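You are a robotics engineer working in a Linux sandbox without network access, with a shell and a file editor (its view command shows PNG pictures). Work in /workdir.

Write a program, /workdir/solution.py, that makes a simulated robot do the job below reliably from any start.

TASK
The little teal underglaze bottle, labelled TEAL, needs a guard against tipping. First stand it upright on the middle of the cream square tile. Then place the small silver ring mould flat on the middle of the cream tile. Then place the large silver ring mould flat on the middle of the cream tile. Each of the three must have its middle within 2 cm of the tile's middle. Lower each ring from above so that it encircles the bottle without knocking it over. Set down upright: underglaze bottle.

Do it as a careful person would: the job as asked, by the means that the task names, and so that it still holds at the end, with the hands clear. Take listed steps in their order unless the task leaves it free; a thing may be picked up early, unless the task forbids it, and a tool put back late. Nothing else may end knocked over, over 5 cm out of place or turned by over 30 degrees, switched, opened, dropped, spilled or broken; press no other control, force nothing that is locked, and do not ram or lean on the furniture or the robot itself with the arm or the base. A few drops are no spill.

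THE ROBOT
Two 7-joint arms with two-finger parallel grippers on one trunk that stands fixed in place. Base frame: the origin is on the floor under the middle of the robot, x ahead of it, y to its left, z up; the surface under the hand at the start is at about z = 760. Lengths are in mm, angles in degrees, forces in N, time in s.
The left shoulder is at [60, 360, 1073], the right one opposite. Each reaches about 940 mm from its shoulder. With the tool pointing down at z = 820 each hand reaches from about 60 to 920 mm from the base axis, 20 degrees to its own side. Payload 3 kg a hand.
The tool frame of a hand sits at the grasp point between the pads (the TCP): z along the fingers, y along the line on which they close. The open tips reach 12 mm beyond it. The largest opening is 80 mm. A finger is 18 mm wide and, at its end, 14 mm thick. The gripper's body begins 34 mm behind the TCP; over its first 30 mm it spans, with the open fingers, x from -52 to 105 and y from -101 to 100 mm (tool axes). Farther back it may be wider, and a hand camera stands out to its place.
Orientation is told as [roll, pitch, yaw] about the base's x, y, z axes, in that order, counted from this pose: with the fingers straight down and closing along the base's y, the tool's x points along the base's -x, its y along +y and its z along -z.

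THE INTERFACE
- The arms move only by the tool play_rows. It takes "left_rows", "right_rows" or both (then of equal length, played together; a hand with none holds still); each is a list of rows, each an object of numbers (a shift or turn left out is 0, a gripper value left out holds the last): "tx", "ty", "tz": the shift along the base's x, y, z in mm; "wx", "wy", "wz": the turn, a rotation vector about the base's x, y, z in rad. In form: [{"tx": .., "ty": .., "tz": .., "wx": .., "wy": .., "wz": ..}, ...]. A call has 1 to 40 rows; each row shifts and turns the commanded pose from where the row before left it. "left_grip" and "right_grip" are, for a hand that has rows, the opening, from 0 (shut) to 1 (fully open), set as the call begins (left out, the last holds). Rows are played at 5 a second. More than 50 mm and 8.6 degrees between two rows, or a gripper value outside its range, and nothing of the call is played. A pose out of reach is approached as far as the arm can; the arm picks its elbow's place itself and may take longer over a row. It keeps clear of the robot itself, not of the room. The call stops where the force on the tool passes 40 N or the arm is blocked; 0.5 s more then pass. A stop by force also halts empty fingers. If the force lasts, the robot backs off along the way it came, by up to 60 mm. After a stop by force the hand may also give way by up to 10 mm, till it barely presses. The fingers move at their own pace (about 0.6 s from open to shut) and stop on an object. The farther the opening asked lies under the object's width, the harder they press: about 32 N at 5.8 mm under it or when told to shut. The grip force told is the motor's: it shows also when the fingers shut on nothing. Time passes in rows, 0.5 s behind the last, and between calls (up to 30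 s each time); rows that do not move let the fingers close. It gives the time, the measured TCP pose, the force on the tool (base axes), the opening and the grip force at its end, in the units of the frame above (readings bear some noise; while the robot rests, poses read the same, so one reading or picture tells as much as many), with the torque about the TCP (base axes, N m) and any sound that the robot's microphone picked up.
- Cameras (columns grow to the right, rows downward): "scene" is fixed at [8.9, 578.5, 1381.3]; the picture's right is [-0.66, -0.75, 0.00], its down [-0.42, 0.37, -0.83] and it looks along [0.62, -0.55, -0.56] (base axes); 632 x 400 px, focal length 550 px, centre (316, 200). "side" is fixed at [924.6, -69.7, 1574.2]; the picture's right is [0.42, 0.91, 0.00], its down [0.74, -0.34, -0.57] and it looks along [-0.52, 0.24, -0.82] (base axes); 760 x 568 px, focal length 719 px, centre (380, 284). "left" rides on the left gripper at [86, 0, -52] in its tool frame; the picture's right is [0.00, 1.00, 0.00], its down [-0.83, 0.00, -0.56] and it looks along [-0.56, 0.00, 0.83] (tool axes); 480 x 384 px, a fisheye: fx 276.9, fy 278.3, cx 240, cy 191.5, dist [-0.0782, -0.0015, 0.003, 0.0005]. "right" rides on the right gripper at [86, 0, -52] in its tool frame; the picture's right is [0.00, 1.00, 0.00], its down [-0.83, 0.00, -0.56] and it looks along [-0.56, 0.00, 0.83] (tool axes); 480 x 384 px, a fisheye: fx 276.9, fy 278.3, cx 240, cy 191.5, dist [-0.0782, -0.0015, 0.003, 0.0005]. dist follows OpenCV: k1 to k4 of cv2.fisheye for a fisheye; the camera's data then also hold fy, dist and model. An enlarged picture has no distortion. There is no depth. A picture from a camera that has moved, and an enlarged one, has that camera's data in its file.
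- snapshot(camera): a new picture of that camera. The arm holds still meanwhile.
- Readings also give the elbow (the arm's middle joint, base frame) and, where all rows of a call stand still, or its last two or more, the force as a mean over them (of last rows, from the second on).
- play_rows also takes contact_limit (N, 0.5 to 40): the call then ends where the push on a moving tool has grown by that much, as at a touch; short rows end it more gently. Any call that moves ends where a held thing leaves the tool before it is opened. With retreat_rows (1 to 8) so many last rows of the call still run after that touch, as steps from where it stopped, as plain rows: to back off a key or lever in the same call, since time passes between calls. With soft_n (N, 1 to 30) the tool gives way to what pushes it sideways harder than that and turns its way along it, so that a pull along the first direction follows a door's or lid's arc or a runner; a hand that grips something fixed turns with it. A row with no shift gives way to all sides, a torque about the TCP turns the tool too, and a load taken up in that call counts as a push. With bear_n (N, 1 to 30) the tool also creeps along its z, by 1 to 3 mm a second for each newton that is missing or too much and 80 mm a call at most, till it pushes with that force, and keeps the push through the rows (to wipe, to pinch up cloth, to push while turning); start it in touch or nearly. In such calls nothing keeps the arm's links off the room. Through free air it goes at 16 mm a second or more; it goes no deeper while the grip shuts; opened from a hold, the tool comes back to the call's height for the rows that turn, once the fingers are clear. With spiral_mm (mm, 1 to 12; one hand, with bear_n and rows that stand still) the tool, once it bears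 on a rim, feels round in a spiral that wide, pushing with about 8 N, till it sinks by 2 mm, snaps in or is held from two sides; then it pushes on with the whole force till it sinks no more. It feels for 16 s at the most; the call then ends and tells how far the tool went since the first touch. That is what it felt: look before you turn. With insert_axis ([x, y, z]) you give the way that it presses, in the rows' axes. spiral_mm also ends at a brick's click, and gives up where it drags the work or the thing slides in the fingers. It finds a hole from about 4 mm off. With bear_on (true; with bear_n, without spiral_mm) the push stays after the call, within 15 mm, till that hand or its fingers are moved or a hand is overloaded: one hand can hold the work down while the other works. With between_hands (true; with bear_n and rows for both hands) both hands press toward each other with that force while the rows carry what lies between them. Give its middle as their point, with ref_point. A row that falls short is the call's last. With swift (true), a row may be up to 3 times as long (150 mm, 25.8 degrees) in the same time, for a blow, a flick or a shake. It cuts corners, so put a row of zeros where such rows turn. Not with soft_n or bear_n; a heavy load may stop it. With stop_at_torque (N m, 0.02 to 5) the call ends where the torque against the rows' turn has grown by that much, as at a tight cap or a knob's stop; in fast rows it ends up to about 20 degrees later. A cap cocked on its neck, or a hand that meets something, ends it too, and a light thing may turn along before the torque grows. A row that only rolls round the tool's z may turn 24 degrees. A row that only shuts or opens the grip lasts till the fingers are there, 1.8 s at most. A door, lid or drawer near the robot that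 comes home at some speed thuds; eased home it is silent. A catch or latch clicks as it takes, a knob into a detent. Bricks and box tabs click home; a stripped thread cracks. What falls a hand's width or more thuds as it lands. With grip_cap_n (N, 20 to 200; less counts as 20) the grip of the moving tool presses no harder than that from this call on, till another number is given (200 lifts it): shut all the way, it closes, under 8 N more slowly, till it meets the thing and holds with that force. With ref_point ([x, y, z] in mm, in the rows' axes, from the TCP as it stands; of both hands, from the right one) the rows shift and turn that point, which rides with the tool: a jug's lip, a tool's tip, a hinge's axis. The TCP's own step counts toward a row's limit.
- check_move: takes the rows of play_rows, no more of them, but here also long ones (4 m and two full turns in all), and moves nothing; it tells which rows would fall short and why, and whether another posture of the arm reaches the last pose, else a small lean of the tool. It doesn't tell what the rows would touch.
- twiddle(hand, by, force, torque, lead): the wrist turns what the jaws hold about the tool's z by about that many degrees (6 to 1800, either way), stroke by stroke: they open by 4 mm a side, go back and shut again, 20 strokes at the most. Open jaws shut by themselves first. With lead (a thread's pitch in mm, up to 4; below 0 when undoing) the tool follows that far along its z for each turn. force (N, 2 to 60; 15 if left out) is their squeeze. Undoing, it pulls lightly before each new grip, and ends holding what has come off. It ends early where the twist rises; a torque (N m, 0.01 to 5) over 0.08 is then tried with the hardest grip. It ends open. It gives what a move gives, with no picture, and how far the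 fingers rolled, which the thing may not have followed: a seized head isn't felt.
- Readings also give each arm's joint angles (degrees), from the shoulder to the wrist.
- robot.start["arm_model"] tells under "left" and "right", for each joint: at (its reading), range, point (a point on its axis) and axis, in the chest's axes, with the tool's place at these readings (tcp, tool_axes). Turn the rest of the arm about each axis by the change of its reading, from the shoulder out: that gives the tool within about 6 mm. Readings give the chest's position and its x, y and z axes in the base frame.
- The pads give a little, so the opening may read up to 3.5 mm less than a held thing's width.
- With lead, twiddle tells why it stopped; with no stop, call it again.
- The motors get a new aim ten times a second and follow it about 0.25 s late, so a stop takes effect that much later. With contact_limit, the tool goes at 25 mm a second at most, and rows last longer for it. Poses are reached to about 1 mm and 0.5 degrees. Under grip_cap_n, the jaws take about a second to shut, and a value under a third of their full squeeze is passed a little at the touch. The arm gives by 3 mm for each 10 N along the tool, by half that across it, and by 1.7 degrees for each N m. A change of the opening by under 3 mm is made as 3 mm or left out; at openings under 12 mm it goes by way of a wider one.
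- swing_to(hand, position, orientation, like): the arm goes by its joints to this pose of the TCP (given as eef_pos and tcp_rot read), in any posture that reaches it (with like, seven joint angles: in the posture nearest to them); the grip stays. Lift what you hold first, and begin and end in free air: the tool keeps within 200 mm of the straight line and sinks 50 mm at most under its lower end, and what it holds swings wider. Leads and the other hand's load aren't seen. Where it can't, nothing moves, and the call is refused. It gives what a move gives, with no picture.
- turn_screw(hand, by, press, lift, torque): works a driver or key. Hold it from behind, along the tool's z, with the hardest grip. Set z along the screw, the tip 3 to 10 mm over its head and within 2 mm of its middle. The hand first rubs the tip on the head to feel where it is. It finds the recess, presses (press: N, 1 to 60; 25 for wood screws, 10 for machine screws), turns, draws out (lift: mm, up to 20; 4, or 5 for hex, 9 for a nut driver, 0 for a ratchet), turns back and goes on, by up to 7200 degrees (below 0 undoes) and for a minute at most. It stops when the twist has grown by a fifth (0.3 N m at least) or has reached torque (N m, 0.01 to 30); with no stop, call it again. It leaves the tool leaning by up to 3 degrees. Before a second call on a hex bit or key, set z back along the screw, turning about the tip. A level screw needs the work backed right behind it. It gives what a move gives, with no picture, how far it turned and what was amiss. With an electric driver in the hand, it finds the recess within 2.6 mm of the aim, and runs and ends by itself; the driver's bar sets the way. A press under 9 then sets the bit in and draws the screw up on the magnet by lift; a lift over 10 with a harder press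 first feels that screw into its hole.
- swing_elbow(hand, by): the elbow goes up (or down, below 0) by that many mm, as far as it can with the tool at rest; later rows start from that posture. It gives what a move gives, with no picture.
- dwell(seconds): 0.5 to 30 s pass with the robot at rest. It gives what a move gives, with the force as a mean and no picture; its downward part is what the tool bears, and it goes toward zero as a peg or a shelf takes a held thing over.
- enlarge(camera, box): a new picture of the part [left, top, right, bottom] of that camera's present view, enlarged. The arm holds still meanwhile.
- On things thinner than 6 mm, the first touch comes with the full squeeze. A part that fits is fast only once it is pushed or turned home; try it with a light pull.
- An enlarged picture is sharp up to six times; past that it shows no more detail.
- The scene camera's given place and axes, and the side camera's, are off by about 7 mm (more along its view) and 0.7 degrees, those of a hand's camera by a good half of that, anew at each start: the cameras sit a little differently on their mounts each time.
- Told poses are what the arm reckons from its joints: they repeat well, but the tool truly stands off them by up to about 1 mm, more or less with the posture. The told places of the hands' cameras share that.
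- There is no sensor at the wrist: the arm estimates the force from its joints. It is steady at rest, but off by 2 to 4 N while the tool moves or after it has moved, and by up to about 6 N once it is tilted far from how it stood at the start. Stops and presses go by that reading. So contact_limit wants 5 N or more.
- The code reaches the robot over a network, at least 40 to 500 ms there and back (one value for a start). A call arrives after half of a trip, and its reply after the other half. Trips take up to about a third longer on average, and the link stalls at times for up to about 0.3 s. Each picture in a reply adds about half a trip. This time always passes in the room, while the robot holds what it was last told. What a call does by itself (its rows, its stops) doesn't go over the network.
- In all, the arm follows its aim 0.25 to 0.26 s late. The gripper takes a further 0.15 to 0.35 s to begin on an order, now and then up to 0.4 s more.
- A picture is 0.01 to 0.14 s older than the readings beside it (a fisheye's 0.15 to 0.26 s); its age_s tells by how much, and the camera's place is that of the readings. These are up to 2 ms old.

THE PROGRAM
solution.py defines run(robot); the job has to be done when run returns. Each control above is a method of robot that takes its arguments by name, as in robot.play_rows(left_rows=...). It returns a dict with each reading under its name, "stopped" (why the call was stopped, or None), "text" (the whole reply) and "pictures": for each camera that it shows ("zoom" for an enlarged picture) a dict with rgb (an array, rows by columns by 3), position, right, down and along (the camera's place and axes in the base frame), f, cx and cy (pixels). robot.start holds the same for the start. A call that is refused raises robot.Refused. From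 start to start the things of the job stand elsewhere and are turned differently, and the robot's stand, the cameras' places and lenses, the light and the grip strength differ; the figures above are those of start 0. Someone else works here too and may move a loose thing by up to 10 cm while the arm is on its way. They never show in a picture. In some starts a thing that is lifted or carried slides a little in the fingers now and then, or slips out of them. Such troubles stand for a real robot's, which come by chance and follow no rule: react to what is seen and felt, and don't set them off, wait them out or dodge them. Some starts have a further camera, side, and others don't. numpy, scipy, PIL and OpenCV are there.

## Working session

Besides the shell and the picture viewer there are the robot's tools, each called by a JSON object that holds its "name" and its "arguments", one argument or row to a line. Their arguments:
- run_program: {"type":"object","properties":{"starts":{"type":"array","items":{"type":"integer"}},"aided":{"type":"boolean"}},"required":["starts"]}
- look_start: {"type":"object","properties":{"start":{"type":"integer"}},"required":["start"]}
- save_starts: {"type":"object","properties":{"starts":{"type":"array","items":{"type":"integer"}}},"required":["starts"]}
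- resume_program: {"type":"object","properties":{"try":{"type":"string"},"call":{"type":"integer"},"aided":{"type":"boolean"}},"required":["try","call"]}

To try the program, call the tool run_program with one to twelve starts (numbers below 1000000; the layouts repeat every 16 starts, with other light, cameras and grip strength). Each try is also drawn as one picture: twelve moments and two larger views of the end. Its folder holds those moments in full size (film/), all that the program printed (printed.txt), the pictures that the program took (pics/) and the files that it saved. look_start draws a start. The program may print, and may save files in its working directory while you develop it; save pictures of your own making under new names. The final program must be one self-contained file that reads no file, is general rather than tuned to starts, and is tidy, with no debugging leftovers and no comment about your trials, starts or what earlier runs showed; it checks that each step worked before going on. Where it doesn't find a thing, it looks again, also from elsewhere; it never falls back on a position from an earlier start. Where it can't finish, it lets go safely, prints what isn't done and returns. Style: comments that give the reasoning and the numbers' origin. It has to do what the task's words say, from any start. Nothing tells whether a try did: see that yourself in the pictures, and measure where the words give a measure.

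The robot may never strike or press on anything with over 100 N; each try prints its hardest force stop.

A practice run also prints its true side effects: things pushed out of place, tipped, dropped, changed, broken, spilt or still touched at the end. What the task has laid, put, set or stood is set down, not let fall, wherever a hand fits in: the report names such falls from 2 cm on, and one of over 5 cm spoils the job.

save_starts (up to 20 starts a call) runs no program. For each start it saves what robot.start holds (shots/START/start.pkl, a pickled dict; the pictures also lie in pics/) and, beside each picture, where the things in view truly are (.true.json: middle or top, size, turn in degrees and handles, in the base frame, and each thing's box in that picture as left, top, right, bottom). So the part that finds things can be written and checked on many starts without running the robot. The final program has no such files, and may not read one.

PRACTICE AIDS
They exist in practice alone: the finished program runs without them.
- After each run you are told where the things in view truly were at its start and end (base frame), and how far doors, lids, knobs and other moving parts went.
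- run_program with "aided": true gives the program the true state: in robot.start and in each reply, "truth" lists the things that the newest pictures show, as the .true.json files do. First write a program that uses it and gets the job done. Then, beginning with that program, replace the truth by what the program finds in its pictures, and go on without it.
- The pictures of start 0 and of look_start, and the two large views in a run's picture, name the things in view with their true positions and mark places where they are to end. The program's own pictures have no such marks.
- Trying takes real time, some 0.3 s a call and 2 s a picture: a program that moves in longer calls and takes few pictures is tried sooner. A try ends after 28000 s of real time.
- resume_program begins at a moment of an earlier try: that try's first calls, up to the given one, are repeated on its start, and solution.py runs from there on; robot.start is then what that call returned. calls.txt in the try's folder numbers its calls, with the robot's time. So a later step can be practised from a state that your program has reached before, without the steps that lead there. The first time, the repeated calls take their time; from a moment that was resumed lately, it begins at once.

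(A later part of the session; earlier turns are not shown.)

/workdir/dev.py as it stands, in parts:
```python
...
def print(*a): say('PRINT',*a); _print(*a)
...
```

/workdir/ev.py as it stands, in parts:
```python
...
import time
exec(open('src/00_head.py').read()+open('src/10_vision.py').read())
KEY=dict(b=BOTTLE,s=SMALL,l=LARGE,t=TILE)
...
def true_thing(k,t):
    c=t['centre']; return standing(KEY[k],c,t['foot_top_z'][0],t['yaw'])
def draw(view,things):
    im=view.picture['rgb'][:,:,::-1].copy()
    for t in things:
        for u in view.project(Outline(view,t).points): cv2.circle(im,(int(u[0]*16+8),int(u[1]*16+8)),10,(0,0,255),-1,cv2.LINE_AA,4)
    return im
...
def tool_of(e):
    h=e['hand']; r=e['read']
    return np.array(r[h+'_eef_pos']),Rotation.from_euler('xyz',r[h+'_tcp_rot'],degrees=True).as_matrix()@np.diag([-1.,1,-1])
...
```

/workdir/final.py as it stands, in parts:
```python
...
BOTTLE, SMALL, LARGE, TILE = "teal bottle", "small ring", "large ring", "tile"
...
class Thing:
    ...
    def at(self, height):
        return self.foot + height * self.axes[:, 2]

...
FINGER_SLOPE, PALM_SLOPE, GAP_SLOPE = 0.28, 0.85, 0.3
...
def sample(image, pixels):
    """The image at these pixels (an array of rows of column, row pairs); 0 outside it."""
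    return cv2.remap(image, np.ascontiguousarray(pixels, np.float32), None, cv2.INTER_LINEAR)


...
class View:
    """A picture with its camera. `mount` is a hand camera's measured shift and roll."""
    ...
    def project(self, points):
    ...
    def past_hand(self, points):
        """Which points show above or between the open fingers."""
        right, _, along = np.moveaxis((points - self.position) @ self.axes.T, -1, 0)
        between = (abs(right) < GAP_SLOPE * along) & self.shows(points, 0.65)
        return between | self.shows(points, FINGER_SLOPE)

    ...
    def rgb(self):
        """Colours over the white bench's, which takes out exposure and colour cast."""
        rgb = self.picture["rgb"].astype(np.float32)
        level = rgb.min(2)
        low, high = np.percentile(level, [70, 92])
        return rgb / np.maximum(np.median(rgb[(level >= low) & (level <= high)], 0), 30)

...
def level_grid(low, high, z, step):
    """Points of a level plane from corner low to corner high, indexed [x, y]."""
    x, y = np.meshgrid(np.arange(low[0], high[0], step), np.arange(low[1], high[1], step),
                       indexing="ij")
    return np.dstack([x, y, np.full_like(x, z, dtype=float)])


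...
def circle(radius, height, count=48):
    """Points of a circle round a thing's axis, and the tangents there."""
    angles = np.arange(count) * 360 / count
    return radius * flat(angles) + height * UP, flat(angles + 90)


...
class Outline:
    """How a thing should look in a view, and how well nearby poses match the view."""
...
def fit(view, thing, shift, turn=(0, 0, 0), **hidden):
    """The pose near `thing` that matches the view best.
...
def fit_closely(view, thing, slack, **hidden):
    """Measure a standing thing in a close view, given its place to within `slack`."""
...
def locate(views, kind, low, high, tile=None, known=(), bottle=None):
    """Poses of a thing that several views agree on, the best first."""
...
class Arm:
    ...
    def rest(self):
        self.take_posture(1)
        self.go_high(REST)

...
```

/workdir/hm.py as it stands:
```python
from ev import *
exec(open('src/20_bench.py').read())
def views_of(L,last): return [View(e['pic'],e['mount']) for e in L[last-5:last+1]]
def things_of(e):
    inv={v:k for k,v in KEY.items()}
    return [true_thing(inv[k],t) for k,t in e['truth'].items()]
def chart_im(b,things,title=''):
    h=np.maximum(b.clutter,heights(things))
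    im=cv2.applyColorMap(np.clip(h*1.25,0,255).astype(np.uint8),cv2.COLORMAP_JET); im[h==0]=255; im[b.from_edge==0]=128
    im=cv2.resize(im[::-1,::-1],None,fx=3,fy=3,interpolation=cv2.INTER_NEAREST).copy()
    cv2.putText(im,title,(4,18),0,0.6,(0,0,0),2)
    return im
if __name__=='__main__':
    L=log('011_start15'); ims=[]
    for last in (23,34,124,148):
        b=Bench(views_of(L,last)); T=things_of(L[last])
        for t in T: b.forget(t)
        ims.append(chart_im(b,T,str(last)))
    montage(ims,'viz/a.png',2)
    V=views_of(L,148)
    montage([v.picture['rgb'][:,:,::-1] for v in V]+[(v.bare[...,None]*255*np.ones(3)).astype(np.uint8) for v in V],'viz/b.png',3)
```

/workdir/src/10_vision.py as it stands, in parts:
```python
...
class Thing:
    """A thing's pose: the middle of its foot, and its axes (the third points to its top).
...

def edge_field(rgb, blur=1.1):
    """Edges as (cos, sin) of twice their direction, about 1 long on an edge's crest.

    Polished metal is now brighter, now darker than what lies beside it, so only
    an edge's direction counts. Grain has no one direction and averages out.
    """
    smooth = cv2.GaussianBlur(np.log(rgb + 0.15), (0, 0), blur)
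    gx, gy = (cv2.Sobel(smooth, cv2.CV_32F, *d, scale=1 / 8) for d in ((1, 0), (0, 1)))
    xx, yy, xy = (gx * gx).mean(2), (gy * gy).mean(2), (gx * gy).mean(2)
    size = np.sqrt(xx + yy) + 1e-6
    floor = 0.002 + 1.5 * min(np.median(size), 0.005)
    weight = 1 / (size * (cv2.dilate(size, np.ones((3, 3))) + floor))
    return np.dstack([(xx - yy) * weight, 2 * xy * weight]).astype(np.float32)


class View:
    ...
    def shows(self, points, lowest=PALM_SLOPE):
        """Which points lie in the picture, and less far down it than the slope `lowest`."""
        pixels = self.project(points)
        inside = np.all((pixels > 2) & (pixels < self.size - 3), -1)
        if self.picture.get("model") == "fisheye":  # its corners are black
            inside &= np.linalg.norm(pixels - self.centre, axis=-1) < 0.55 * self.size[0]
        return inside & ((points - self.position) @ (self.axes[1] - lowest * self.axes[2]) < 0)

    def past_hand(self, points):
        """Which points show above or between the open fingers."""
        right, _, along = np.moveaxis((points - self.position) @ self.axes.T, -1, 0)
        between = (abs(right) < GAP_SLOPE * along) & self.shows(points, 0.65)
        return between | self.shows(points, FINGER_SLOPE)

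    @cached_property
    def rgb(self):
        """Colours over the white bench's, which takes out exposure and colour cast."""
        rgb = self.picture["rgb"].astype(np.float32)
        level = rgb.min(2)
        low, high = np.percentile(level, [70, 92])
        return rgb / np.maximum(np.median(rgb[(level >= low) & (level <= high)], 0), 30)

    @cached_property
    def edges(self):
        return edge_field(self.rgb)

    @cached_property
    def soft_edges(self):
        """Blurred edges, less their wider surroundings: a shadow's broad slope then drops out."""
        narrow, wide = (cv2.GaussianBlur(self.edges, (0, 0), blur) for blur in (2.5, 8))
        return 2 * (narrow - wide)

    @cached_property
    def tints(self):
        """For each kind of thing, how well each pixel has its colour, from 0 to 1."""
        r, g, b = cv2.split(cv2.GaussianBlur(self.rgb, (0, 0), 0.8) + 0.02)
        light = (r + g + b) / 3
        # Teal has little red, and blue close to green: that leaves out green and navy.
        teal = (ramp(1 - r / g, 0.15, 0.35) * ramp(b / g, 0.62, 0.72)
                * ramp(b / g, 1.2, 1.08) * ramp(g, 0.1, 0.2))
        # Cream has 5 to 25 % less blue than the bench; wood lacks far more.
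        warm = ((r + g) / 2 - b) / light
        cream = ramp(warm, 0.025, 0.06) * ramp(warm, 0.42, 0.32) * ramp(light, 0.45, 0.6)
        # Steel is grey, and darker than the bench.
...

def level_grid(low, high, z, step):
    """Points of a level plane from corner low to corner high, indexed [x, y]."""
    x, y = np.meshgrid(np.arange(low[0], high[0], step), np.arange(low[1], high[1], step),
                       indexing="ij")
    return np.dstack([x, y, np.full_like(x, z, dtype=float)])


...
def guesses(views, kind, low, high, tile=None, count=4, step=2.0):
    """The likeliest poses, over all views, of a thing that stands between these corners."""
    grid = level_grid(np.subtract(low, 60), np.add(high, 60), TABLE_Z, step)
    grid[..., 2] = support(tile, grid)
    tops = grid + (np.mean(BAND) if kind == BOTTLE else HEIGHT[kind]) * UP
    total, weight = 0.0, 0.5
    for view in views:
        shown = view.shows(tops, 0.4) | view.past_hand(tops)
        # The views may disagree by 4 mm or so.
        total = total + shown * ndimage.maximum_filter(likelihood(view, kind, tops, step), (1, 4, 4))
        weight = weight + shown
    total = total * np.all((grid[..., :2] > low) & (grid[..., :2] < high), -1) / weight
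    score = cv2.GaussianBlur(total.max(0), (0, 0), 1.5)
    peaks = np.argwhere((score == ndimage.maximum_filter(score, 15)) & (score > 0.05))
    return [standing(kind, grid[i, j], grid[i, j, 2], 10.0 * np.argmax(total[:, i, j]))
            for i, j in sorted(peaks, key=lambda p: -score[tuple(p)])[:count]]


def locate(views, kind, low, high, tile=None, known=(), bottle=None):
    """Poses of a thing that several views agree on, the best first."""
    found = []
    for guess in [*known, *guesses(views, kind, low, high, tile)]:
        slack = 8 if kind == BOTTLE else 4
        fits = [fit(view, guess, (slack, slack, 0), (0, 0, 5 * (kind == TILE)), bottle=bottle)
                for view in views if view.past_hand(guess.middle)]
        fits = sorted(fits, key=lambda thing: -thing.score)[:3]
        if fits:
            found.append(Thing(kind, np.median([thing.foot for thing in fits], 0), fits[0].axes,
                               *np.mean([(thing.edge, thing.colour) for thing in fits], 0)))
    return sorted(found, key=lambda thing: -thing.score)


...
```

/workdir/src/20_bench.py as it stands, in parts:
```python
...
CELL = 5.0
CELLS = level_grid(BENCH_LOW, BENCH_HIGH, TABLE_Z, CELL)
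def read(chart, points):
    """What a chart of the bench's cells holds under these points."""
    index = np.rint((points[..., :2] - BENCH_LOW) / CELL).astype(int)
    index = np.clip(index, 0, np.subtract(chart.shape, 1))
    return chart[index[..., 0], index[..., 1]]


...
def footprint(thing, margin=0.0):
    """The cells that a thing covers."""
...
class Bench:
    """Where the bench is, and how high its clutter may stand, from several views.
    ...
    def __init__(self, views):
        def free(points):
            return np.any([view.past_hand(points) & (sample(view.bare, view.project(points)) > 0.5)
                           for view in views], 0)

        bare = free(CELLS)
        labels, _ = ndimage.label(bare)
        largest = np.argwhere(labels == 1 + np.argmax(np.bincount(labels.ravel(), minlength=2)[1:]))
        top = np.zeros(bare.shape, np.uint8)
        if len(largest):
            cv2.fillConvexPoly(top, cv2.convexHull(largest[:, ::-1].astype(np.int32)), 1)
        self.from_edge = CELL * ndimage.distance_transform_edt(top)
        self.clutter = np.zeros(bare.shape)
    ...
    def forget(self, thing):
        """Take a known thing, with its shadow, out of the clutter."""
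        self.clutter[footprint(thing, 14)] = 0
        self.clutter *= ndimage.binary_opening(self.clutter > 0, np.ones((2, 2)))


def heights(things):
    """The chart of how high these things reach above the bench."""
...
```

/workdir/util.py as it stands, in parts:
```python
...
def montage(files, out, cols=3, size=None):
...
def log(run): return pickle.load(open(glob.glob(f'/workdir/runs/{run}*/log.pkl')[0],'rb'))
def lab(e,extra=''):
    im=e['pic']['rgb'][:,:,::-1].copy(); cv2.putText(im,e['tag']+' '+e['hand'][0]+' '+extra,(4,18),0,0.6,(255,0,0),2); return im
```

View /workdir/viz/a.png

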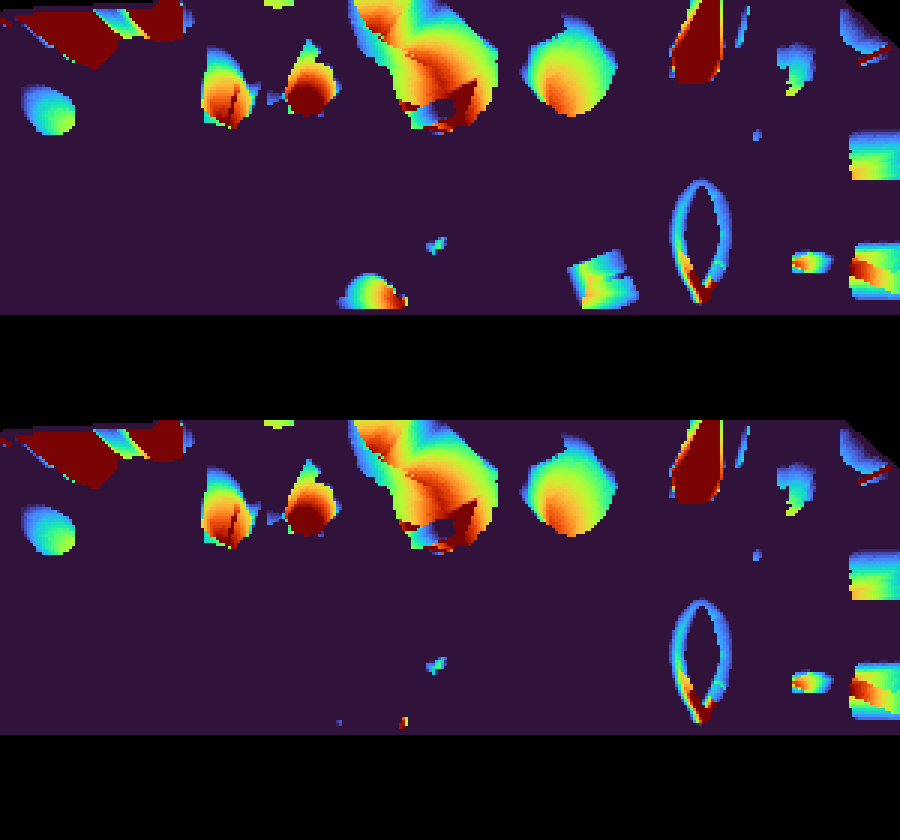

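```bash
cd /workdir && cat > t20.py <<'E'
from ev import *
inv={v:k for k,v in KEY.items()}
ims=[]
L=log('015_start51')
for n in (11,39):
  V=[View(e['pic'],e['mount']) for e in L[n-5:n+1]]; T={k:true_thing(inv[k],t) for k,t in L[n]['truth'].items()}
  print([(t.foot,round(t.edge,2),round(t.colour,2)) for t in locate(V,TILE,np.array([420,-640.]),np.array([960,640.]),bottle=T[BOTTLE])])
  for v in V:
    if v.past_hand(T[TILE].middle):
        f=fit(v,T[TILE],(4,4,0),(0,0,5),bottle=T[BOTTLE]); u=v.project(T[TILE].at(9)+[0,30,0]).astype(int)
        print(n,round(f.edge,2),round(f.colour,2),v.rgb[u[1]-1:u[1]+2,u[0]-1:u[0]+2].mean((0,1)))
  ims+=[V[0].picture['rgb'][:,:,::-1],V[3].picture['rgb'][:,:,::-1]]
L=log('015_start44')
for n in (16,22):
    e=L[n]; v=View(e['pic'],e['mount']); T={k:true_thing(inv[k],t) for k,t in e['truth'].items()}
    f=fit_closely(v,T[TILE],4,bottle=T[BOTTLE],lowest=FINGER_SLOPE); print(f.edge,f.foot-T[TILE].foot,Outline(v,T[TILE],T[BOTTLE],FINGER_SLOPE).share)
    ims.append(draw(v,[T[TILE]]))
montage(ims,'viz/a.png',3,size=(480,384))
E
python3 t20.py
```

```text
[(array([593.12, -60.29, 760.  ]), np.float64(0.34), np.float64(0.5)), (array([ 639.49, -408.3 ,  760.  ]), np.float64(0.3), np.float64(0.37)), (array([ 954.81, -449.25,  760.  ]), np.float64(0.25), np.float64(0.3)), (array([ 908.39, -411.35,  760.  ]), np.float64(0.19), np.float64(0.28))]
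11 0.64 0.99 [1.03 0.96 0.86]
11 0.05 0.0 [1. 1. 1.]
[(array([595.82, -50.25, 760.  ]), np.float64(0.38), np.float64(0.52)), (array([ 639.74, -407.83,  760.  ]), np.float64(0.31), np.float64(0.38)), (array([ 955.78, -449.94,  760.  ]), np.float64(0.26), np.float64(0.33)), (array([ 907.96, -412.22,  760.  ]), np.float64(0.21), np.float64(0.29))]
39 0.63 0.97 [0.76 0.7  0.63]
39 0.1 0.1 [0.93 0.93 0.93]
0.0 [0. 0. 0.] 0.0
0.0 [0. 0. 0.] 0.0
```

View /workdir/viz/a.png

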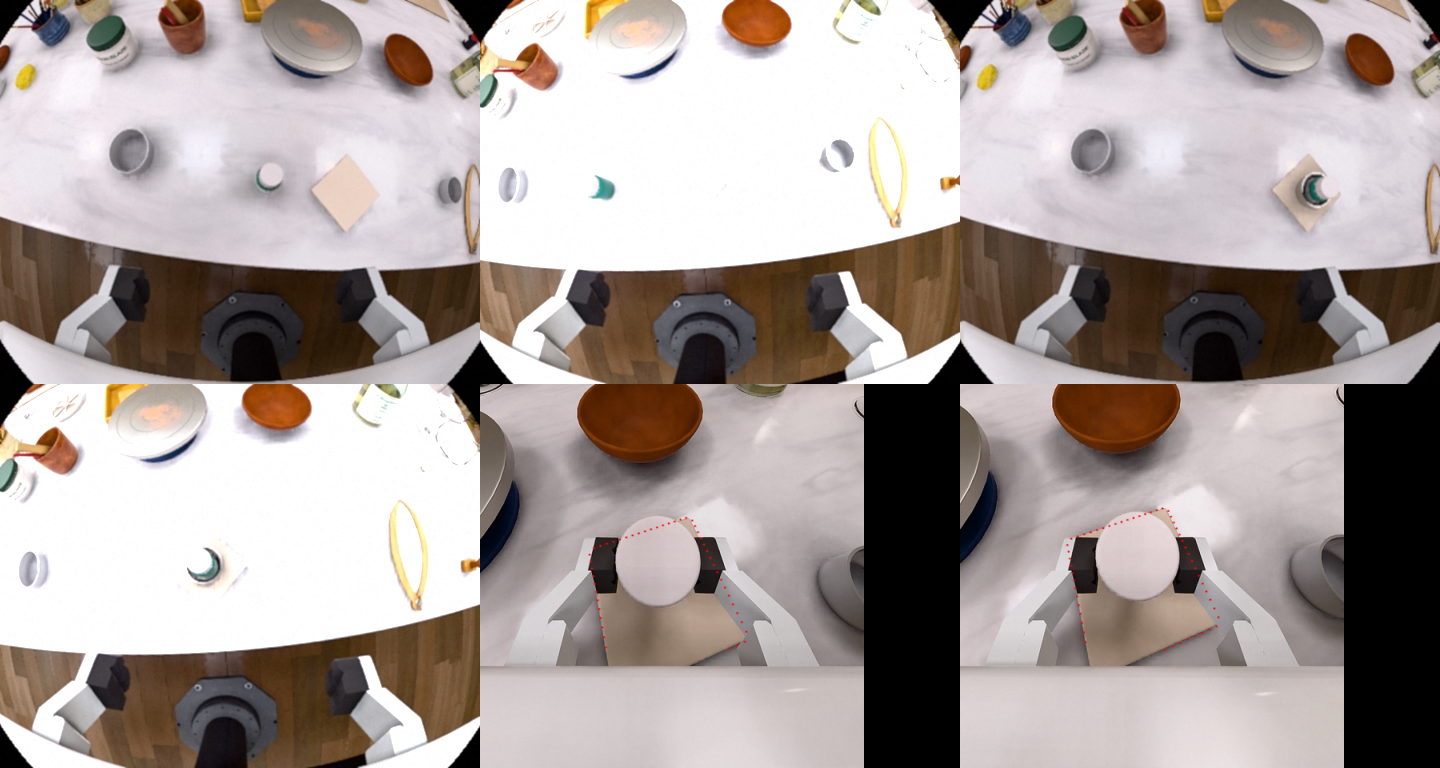

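```bash
cd /workdir && cat > t21.py <<'E'
from ev import *
R=[]
for d in sorted(glob.glob('runs/01[2-9]*')):
    L=log(d[5:])
    for h in('left','right'):
        e=[e for e in L if e['tag']=='survey' and e['hand']==h][0]
        x=e['pic']['rgb'][60:200,100:380].min(2)
        R.append((int(np.median(x)),round((x>=250).mean(),2),d[5:],h))
R.sort(); print(R[:4]); print(R[-9:]); print([r[0] for r in R])
L=log('015_start51')
E=[(i,e) for i,e in enumerate(L) if e['hand']=='right' and e['tag']!='survey']
montage([lab(e,str(i)) for i,e in E[2:8]],'viz/a.png',3,size=(400,400))
E
python3 t21.py; grep -v survey runs/015_start51/full.txt | cut -c1-100 | head -32
```

```text
[(179, np.float64(0.0), '013_start21', 'right'), (182, np.float64(0.0), '015_start53', 'right'), (190, np.float64(0.0), '013_start20', 'right'), (193, np.float64(0.0), '015_start55', 'left')]
[(240, np.float64(0.07), '013_start26', 'right'), (241, np.float64(0.15), '015_start49', 'right'), (248, np.float64(0.42), '015_start48', 'right'), (248, np.float64(0.45), '014_start33', 'left'), (249, np.float64(0.47), '013_start27', 'right'), (252, np.float64(0.62), '015_start55', 'right'), (253, np.float64(0.63), '013_start22', 'right'), (254, np.float64(0.83), '014_start38', 'right'), (254, np.float64(0.95), '015_start51', 'right')]
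[179, 182, 190, 193, 194, 195, 197, 200, 201, 202, 202, 205, 207, 207, 207, 208, 210, 211, 211, 214, 215, 217, 217, 217, 217, 218, 219, 219, 220, 220, 220, 220, 220, 221, 222, 222, 222, 222, 224, 224, 224, 224, 224, 224, 225, 225, 225, 225, 226, 226, 227, 227, 228, 229, 230, 230, 232, 232, 232, 232, 233, 233, 234, 234, 237, 237, 237, 238, 239, 239, 240, 240, 241, 248, 248, 249, 252, 253, 254, 254]
mount left [-1.5  0.3 -2.8]
mount right [5.9 0.1 4.5]
PRINT Looking again: I can't find the tile.
move teal bottle left 1 12 2 cost 0.0 None
   #18 look_closely b[602,71,760]d[2,1,0] 0.67/0.8
   #19 pick b[601,70,760]d[1,0,0] 0.72/1.0
   #19 hold b[601,70,760]d[1,0,0] 0.72/1.0 in [5,0,-46] w 33.7 F [-2,1,-1]
   #20 hold b[600,70,778]d[0,-1,1] 0.76/0.0 in [4,0,-46] w 33.7 F [0,0,-3]
   #21 hold b[600,-60,787]d[0,0,0] 0.79/0.0 in [5,0,-46] w 33.7 F [-2,1,-2]
   #21 aim_at_goal t[596,-62,760]d[0,0,0] 0.81/1.0
   stop: row 5 (left hand): touch; the commanded pose now lies on the row's lin
   lowered gap -0.4 b[596,-62,769]d[0,0,0] 0.00/0.0
   #22 look_closely t[598,-62,760]d[2,0,0] 0.75/1.0
   #22 look_closely b[598,-62,769]d[2,0,0] 0.66/0.7
move small ring right 1 -44 -11 cost 1.1 None
   #29 look_closely s[622,-302,760]d[0,1,0] 0.66/1.0
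   #30 pick s[622,-303,760]d[0,0,0] 0.73/0.8
   #30 hold s[622,-303,760]d[0,0,0] 0.73/0.8 in [6,0,-27] w 49.2 F [0,1,0]
   #31 hold s[622,-303,778]d[0,0,0] 0.71/0.8 in [6,0,-27] w 49.2 F [0,0,-1]
   #32 hold s[597,-61,866]d[0,0,0] 0.73/1.0 in [6,0,-27] w 49.2 F [0,0,-1]
   #32 aim_at_goal b[596,-62,769]d[0,0,0] 0.72/0.0
   stop: row 21 (right hand): touch; the commanded pose now lies on the row's l
   lowered gap 0.2 s[597,-62,769]d[0,0,0] 0.00/0.0
   #33 look_closely t[597,-62,760]d[1,0,0] 0.64/0.9
   #33 look_closely b[597,-62,769]d[1,0,0] 0.70/0.9
   #33 look_closely s[597,-62,769]d[1,0,0] 0.77/0.6
PRINT Looking again: I can't find the tile.
PRINT Looking again: I can't find the tile.
move large ring left 1 33 2 cost 0.0 None
   #52 look_closely l[627,287,760]d[1,0,0] 0.83/1.0
   #53 pick l[627,287,760]d[1,0,0] 0.77/1.0
   #53 hold l[627,287,760]d[1,0,0] 0.77/1.0 in [5,0,-27] w 67.7 F [-1,0,-1]
```

View /workdir/viz/a.png

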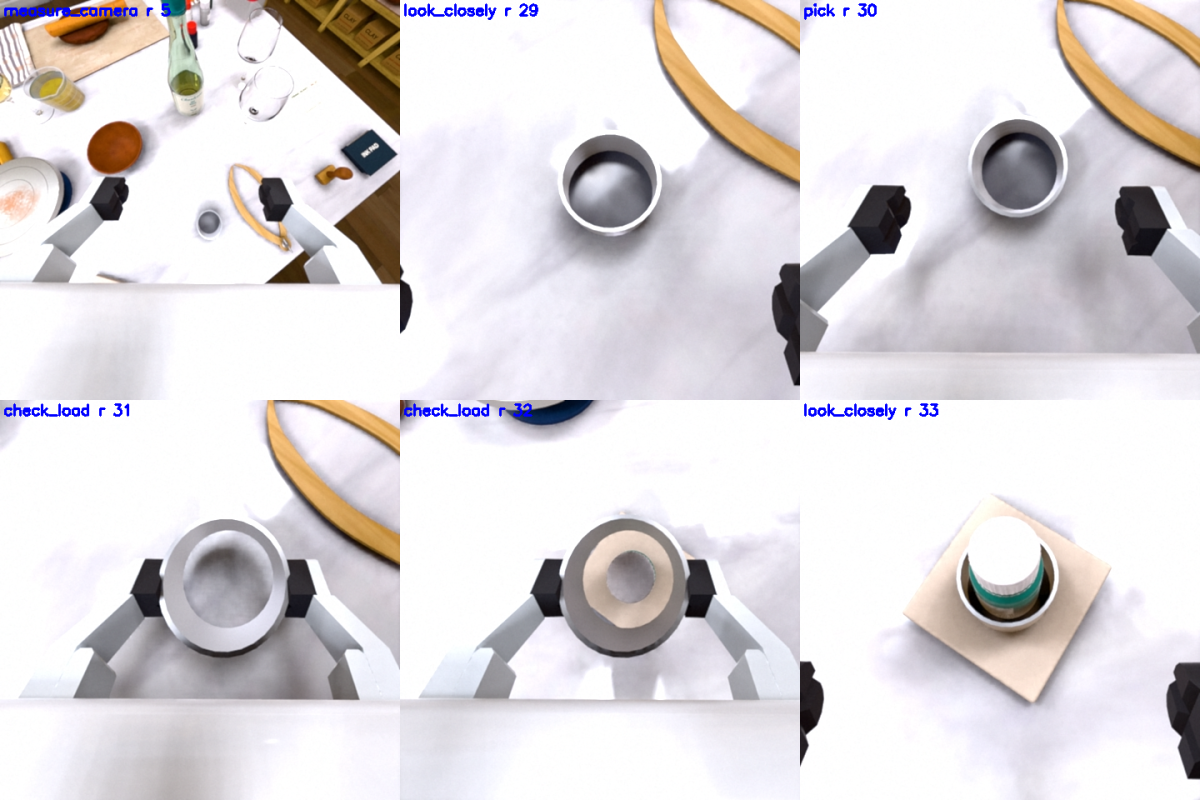

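```bash
cd /workdir && cat > t22.py <<'E'
from ev import *
for run in ('015_start51','014_start38'):
  L=log(run)
  for i,e in enumerate(L[:34]):
    if e['hand']!='right': continue
    x=e['pic']['rgb'].min(2); v=View(e['pic'],e['mount'])
    P=level_grid((520,-500),(800,400),760,8); ok=v.past_hand(P); b=sample(x,v.project(P))[ok]
    print(run,i,e['tag'],tool_of(e)[0].round(),'mean',int(x.mean()),'bench',np.percentile(b,[10,30,50]) if len(b) else None,'sat',(b>=250).mean().round(2))
L=log('015_start51')
montage([lab(e,str(i)) for i,e in enumerate(L) if i in(9,10,11,15,16,17)],'viz/a.png',3,size=(400,320))
E
python3 t22.py
```

```text
015_start51 3 measure_camera [ 700. -120. 1081.] mean 223 bench [250. 254. 254.] sat 0.9
015_start51 4 measure_camera [ 730. -231. 1080.] mean 211 bench [235. 253. 254.] sat 0.83
015_start51 5 measure_camera [ 690. -320. 1080.] mean 200 bench [191.7 253.  254. ] sat 0.78
015_start51 9 survey [ 510. -100. 1080.] mean 186 bench [252. 254. 254.] sat 0.92
015_start51 10 survey [ 710. -270. 1080.] mean 206 bench [248.7 254.  254. ] sat 0.9
015_start51 11 survey [ 520. -430. 1080.] mean 162 bench [216.2 254.  254. ] sat 0.86
015_start51 15 survey [ 496. -137. 1081.] mean 175 bench [242. 254. 254.] sat 0.89
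015_start51 16 survey [ 696. -308. 1080.] mean 203 bench [252. 254. 254.] sat 0.9
015_start51 17 survey [ 519. -430. 1080.] mean 160 bench [204.7 254.  254. ] sat 0.85
015_start51 26 survey [ 509.  -99. 1080.] mean 185 bench [252. 254. 254.] sat 0.91
015_start51 27 survey [ 709. -270. 1080.] mean 205 bench [246. 254. 254.] sat 0.9
015_start51 28 survey [ 520. -430. 1080.] mean 163 bench [222.2 254.  254. ] sat 0.87
015_start51 29 look_closely [ 582. -260.  920.] mean 217 bench [127.4 220.  239. ] sat 0.37
015_start51 30 pick [ 604. -284.  832.] mean 202 bench [105.6 206.  246. ] sat 0.47
015_start51 31 check_load [ 618. -299.  805.] mean 211 bench [113.  218.2 253. ] sat 0.56
015_start51 32 check_load [591. -60. 894.] mean 225 bench [172. 253. 254.] sat 0.75
015_start51 33 look_closely [538. -51. 919.] mean 231 bench [198. 251. 254.] sat 0.71
014_start38 3 measure_camera [ 700. -120. 1080.] mean 178 bench [181. 193. 202.] sat 0.0
014_start38 4 measure_camera [ 730. -231. 1080.] mean 174 bench [188.7 200.  208. ] sat 0.0
014_start38 5 measure_camera [ 690. -320. 1080.] mean 174 bench [192. 217. 223.] sat 0.1
014_start38 9 survey [ 510.  -99. 1080.] mean 173 bench [212. 253. 254.] sat 0.78
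014_start38 10 survey [ 710. -270. 1080.] mean 183 bench [195.6 229.  237. ] sat 0.09
014_start38 11 survey [ 520. -430. 1080.] mean 139 bench [136.  234.5 246. ] sat 0.27
014_start38 20 survey [ 510.  -99. 1080.] mean 158 bench [170.4 239.  247. ] sat 0.38
014_start38 21 survey [ 710. -269. 1080.] mean 191 bench [191.7 239.  248. ] sat 0.46
014_start38 22 survey [ 520. -430. 1080.] mean 139 bench [135. 234. 245.] sat 0.22
014_start38 23 look_closely [ 512. -347.  920.] mean 137 bench [ 87.  172.4 204. ] sat 0.16
014_start38 24 pick [ 538. -372.  832.] mean 123 bench [ 60.8 135.1 177.5] sat 0.0
014_start38 25 check_load [ 552. -386.  805.] mean 157 bench [ 90. 144. 197.] sat 0.03
014_start38 26 check_load [ 640. -114.  893.] mean 190 bench [121. 209. 220.] sat 0.08
014_start38 27 look_closely [588. -98. 920.] mean 185 bench [149. 181. 212.] sat 0.01
014_start38 31 survey [ 509.  -99. 1080.] mean 156 bench [180. 236. 243.] sat 0.23
014_start38 32 survey [ 710. -270. 1080.] mean 187 bench [183. 234. 243.] sat 0.29
014_start38 33 survey [ 519. -430. 1080.] mean 146 bench [195.4 253.  254. ] sat 0.77
```

View /workdir/viz/a.png

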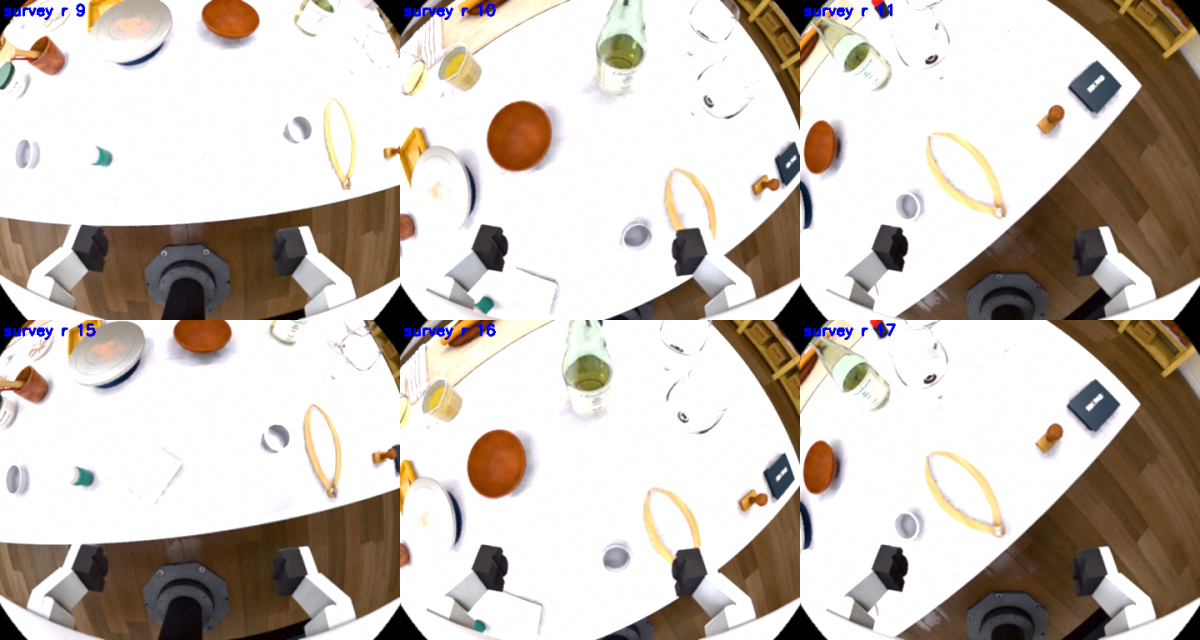

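```bash
cd /workdir && cat > t23.py <<'E'
from ev import *
inv={v:k for k,v in KEY.items()}
L=log('015_start44'); ims=[]
for n in (14,15,16):
    e=L[n]; v=View(e['pic'],e['mount']); t=e['truth'][BOTTLE]; print(t['centre'],t['tilt'],t['foot_top_z'],tool_of(e)[0],{k:x for k,x in t.items() if k not in('centre','tilt','foot_top_z','name','box')})
    T=true_thing('b',t); f=fit(v,T,(3,3,4)); print(f.foot,f.edge,f.colour)
    ims.append(draw(v,[f]))
montage(ims,'viz/a.png',3,size=(480,480))
E
python3 t23.py
```

```text
[650.0, 20.0, 801.0] 0 [763.0, 839.0] [644.6  20.5 822.9] {'size': [35.0, 35.0, 76.0], 'yaw': -175.0}
[649.73  19.66 761.28] 0.7575784592123807 0.0
[650.0, 20.0, 819.0] 0 [781.0, 857.0] [644.5  20.6 840.9] {'size': [35.0, 35.0, 76.0], 'yaw': -175.0}
[649.22  19.51 780.55] 0.7363754850677635 0.0
[784.0, -193.0, 828.0] 14 [786.0, 870.0] [ 774.5 -188.1  847.9] {'size': [35.0, 35.0, 76.0], 'yaw': 166.0}
[ 776.11 -188.18  788.1 ] 0.5776252438962097 0.0
```

View /workdir/viz/a.png

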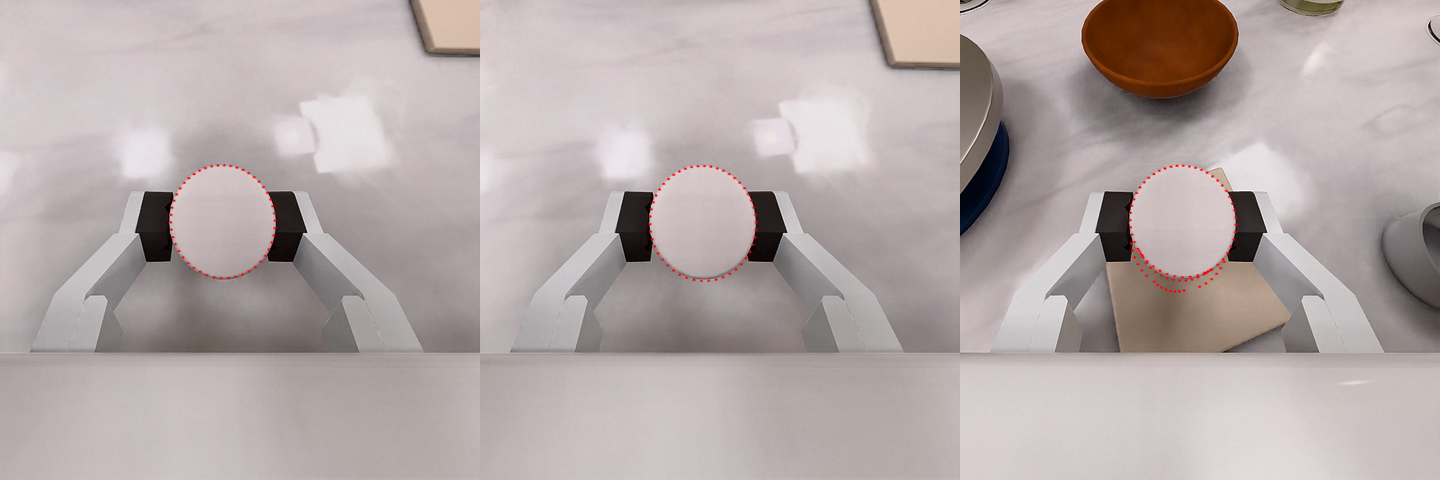

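```bash
cd /workdir && cat > t24.py <<'E'
from hm import *
L=log('015_start56'); V=views_of(L,33)
ims=[]
for v in V:
    im=v.picture['rgb'][:,:,::-1].copy(); m=v.bare>0.5
    im[m]=(im[m]*np.array([.6,1,.6])).astype(np.uint8)
    P=np.array([[555,-420,760+h] for h in range(0,200,20)],float)
    for p,ok in zip(v.project(P),v.past_hand(P)): cv2.circle(im,tuple(p.astype(int).tolist()),2,(0,0,255) if ok else (255,0,0),-1)
    ims.append(im)
montage(ims,'viz/a.png',3)
E
python3 t24.py
```

```text
(no output)
```

View /workdir/viz/a.png

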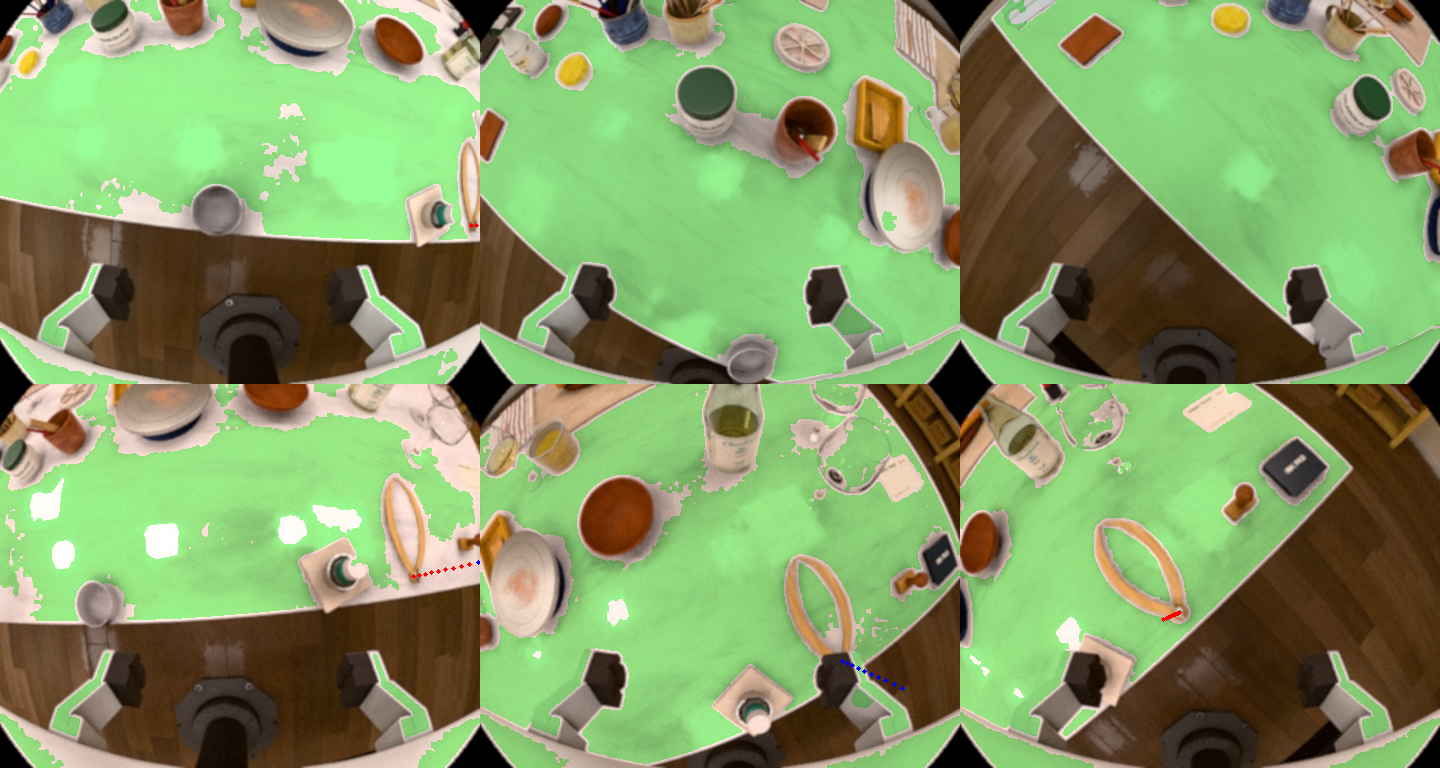

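```bash
cd /workdir && python3 - <<'E'
s=open('src/10_vision.py').read()
a=s.index('    @cached_property\n    def bare'); b=s.index('def level_grid')
s=s[:a]+'''    @cached_property
    def bare(self):
        """1 on the bare bench: patches that are light, grey, smooth and not tiny."""
        rgb = cv2.GaussianBlur(self.rgb, (0, 0), 1.2) + 0.02
        light = rgb.mean(2)
        slope = np.hypot(*np.gradient(np.log(rgb), axis=(0, 1))).max(2)
        pale = (light > 0.72) & (np.ptp(rgb, axis=2) < 0.1 * light)
        # Pale clay and paper are 4 % or more warmer than the marble.
        plain = pale & (slope < 0.045) & (rgb[..., 0] - rgb[..., 2] < 0.025 * light)
        labels, _ = ndimage.label(ndimage.binary_opening(plain, np.ones((3, 3))))
        plain = (labels > 0) & (np.bincount(labels.ravel())[labels] > 200)
        # So is the marble where it mirrors the room, but no edge parts that from the rest.
        even = ndimage.binary_opening(pale & (slope < 0.015), np.ones((3, 3)))
        return ndimage.binary_propagation(plain, mask=plain | even).astype(np.float32)

    @cached_property
    def trust(self):
        """A view's weight. One whose bench is washed out to white hardly shows pale things."""
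        return 0.2 if np.percentile(self.picture["rgb"].min(2), 55) > 250 else 1.0


'''+s[b:]
def rep(a,b):
    global s
    assert s.count(a)==1,a
    s=s.replace(a,b)
rep('''        shown = view.shows(tops, 0.4) | view.past_hand(tops)
''','''        shown = view.trust * (view.shows(tops, 0.4) | view.past_hand(tops))
''')
rep('''        fits = [fit(view, guess, (slack, slack, 0), (0, 0, 5 * (kind == TILE)), bottle=bottle)
                for view in views if view.past_hand(guess.middle)]
        fits = sorted(fits, key=lambda thing: -thing.score)[:3]
        if fits:
            found.append(Thing(kind, np.median([thing.foot for thing in fits], 0), fits[0].axes,
                               *np.mean([(thing.edge, thing.colour) for thing in fits], 0)))
''','''        fits = [(fit(view, guess, (slack, slack, 0), (0, 0, 5 * (kind == TILE)), bottle=bottle),
                 view.trust) for view in views if view.past_hand(guess.middle)]
        if fits:
            fits, trust = zip(*sorted(fits, key=lambda pair: -pair[0].score)[:3])
            agreed = [thing.foot for thing in fits if thing.score > 0.6 * fits[0].score]
            match = np.average([(thing.edge, thing.colour) for thing in fits], 0, trust)
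            found.append(Thing(kind, np.median(agreed or [guess.foot], 0), fits[0].axes, *match))
''')
open('src/10_vision.py','w').write(s)

s=open('src/20_bench.py').read()
rep('''        self.clutter[footprint(thing, 14)] = 0
        self.clutter *= ndimage.binary_opening(self.clutter > 0, np.ones((2, 2)))
''','''        self.clutter[footprint(thing, 14)] = 0
        # A patch under 20 mm square is a scrap of shadow or a vein in the marble.
        labels, _ = ndimage.label(ndimage.binary_opening(self.clutter > 0, np.ones((2, 2))))
        self.clutter *= (labels > 0) & (np.bincount(labels.ravel())[labels] * CELL ** 2 > 400)
''')
open('src/20_bench.py','w').write(s)
E
cat > t25.py <<'E'
from hm import *
import sys
ims=[]
for run,n in (('015_start56',33),('015_start51',11),('015_start54',11),('015_start55',11),('014_start47',11),('015_start48',11)):
    L=log(run); V=views_of(L,n); b=Bench(V); T=things_of(L[n]); print([v.trust for v in V])
    for t in T: b.forget(t)
    ims.append(chart_im(b,T,run)[:330])
montage(ims,'viz/a.png',2,size=(750,275))
E
python3 t25.py; python3 t20.py | head -2
```

```text
[1.0, 1.0, 1.0, 1.0, 1.0, 1.0]
[1.0, 1.0, 1.0, 0.2, 0.2, 0.2]
[1.0, 1.0, 1.0, 1.0, 1.0, 1.0]
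[1.0, 1.0, 1.0, 1.0, 1.0, 1.0]
[1.0, 1.0, 1.0, 1.0, 1.0, 1.0]
[1.0, 1.0, 1.0, 1.0, 1.0, 1.0]
[(array([600.28, -59.54, 760.  ]), np.float64(0.54), np.float64(0.83)), (array([ 639.24, -406.34,  760.  ]), np.float64(0.36), np.float64(0.41)), (array([891.91,  44.03, 760.  ]), np.float64(0.27), np.float64(0.22)), (array([ 910.83, -419.08,  760.  ]), np.float64(0.19), np.float64(0.39))]
11 0.64 0.99 [1.03 0.96 0.86]
```

```bash
cd /workdir && python3 t25.py >/dev/null
```

```text
(no output)
```

View /workdir/viz/a.png

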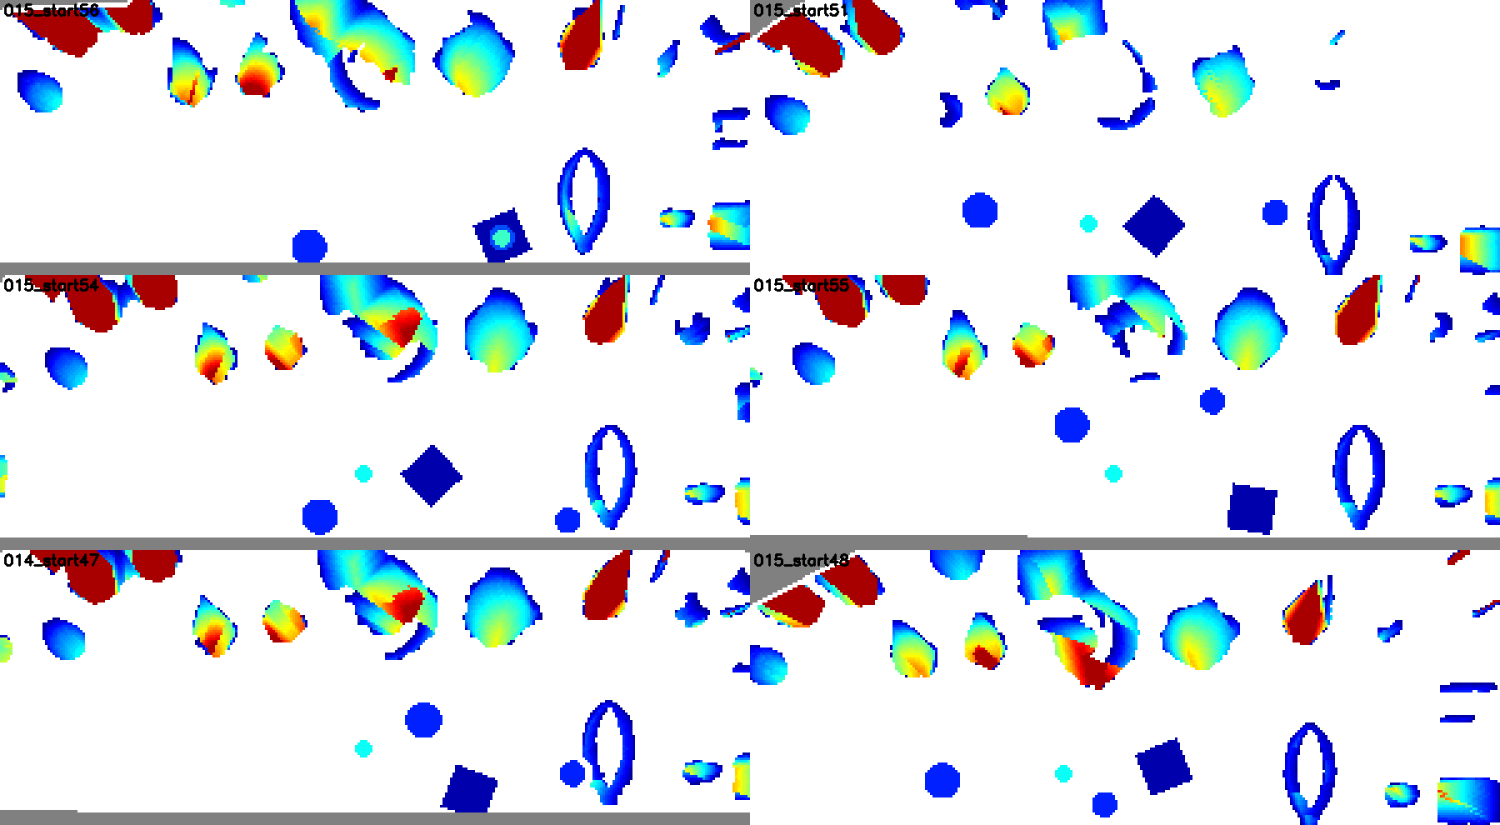

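```bash
cd /workdir && python3 - <<'E'
s=open('src/10_vision.py').read()
def rep(a,b):
    global s
    assert s.count(a)==1,a
    s=s.replace(a,b)
rep('''        labels, _ = ndimage.label(ndimage.binary_opening(plain, np.ones((3, 3))))
        plain = (labels > 0) & (np.bincount(labels.ravel())[labels] > 200)
        # So is the marble where it mirrors the room, but no edge parts that from the rest.
        even = ndimage.binary_opening(pale & (slope < 0.015), np.ones((3, 3)))
        return ndimage.binary_propagation(plain, mask=plain | even).astype(np.float32)
''','''        sizes = patch_sizes(plain, 3)
        # So is the marble where it mirrors the room, but no edge parts that from the rest.
        even = ndimage.binary_opening(pale & (slope < 0.015), np.ones((5, 5)))
        main = ndimage.binary_propagation(sizes > 5000, mask=(sizes > 0) | even)
        # A small patch may be a grey thing's top, unless it is as light as the bench.
        return (main | (patch_sizes(plain & (light > 0.9), 3) > 200)).astype(np.float32)
''')
rep('''def edge_field(''','''def patch_sizes(mask, thinnest):
    """For each element of a mask the size of its patch, once thinner parts are taken away."""
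    labels, _ = ndimage.label(ndimage.binary_opening(mask, np.ones((thinnest, thinnest))))
    return (labels > 0) * np.bincount(labels.ravel())[labels]


def edge_field(''')
open('src/10_vision.py','w').write(s)

s=open('src/20_bench.py').read()
rep('''        labels, _ = ndimage.label(ndimage.binary_opening(self.clutter > 0, np.ones((2, 2))))
        self.clutter *= (labels > 0) & (np.bincount(labels.ravel())[labels] * CELL ** 2 > 400)
''','''        self.clutter *= patch_sizes(self.clutter > 0, 2) * CELL ** 2 > 400
''')
rep('''            return np.any([view.past_hand(points) & (sample(view.bare, view.project(points)) > 0.5)
                           for view in views], 0)

        bare = free(CELLS)
        labels, _ = ndimage.label(bare)
        largest = np.argwhere(labels == 1 + np.argmax(np.bincount(labels.ravel(), minlength=2)[1:]))
        top = np.zeros(bare.shape, np.uint8)
        if len(largest):
            cv2.fillConvexPoly(top, cv2.convexHull(largest[:, ::-1].astype(np.int32)), 1)
''','''            trust = np.array([view.trust * view.past_hand(points) for view in views])
            seen = np.array([sample(view.bare, view.project(points)) > 0.5 for view in views])
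            return np.any(seen & (trust > 0) & (trust == trust.max(0)), 0)

        bare = free(CELLS)
        sizes = patch_sizes(bare, 1)
        largest = np.argwhere(sizes == sizes.max())
        top = np.zeros(bare.shape, np.uint8)
        cv2.fillConvexPoly(top, cv2.convexHull(largest[:, ::-1].astype(np.int32)), 1)
''')
open('src/20_bench.py','w').write(s)
E
python3 t25.py >/dev/null
```

```text
(no output)
```

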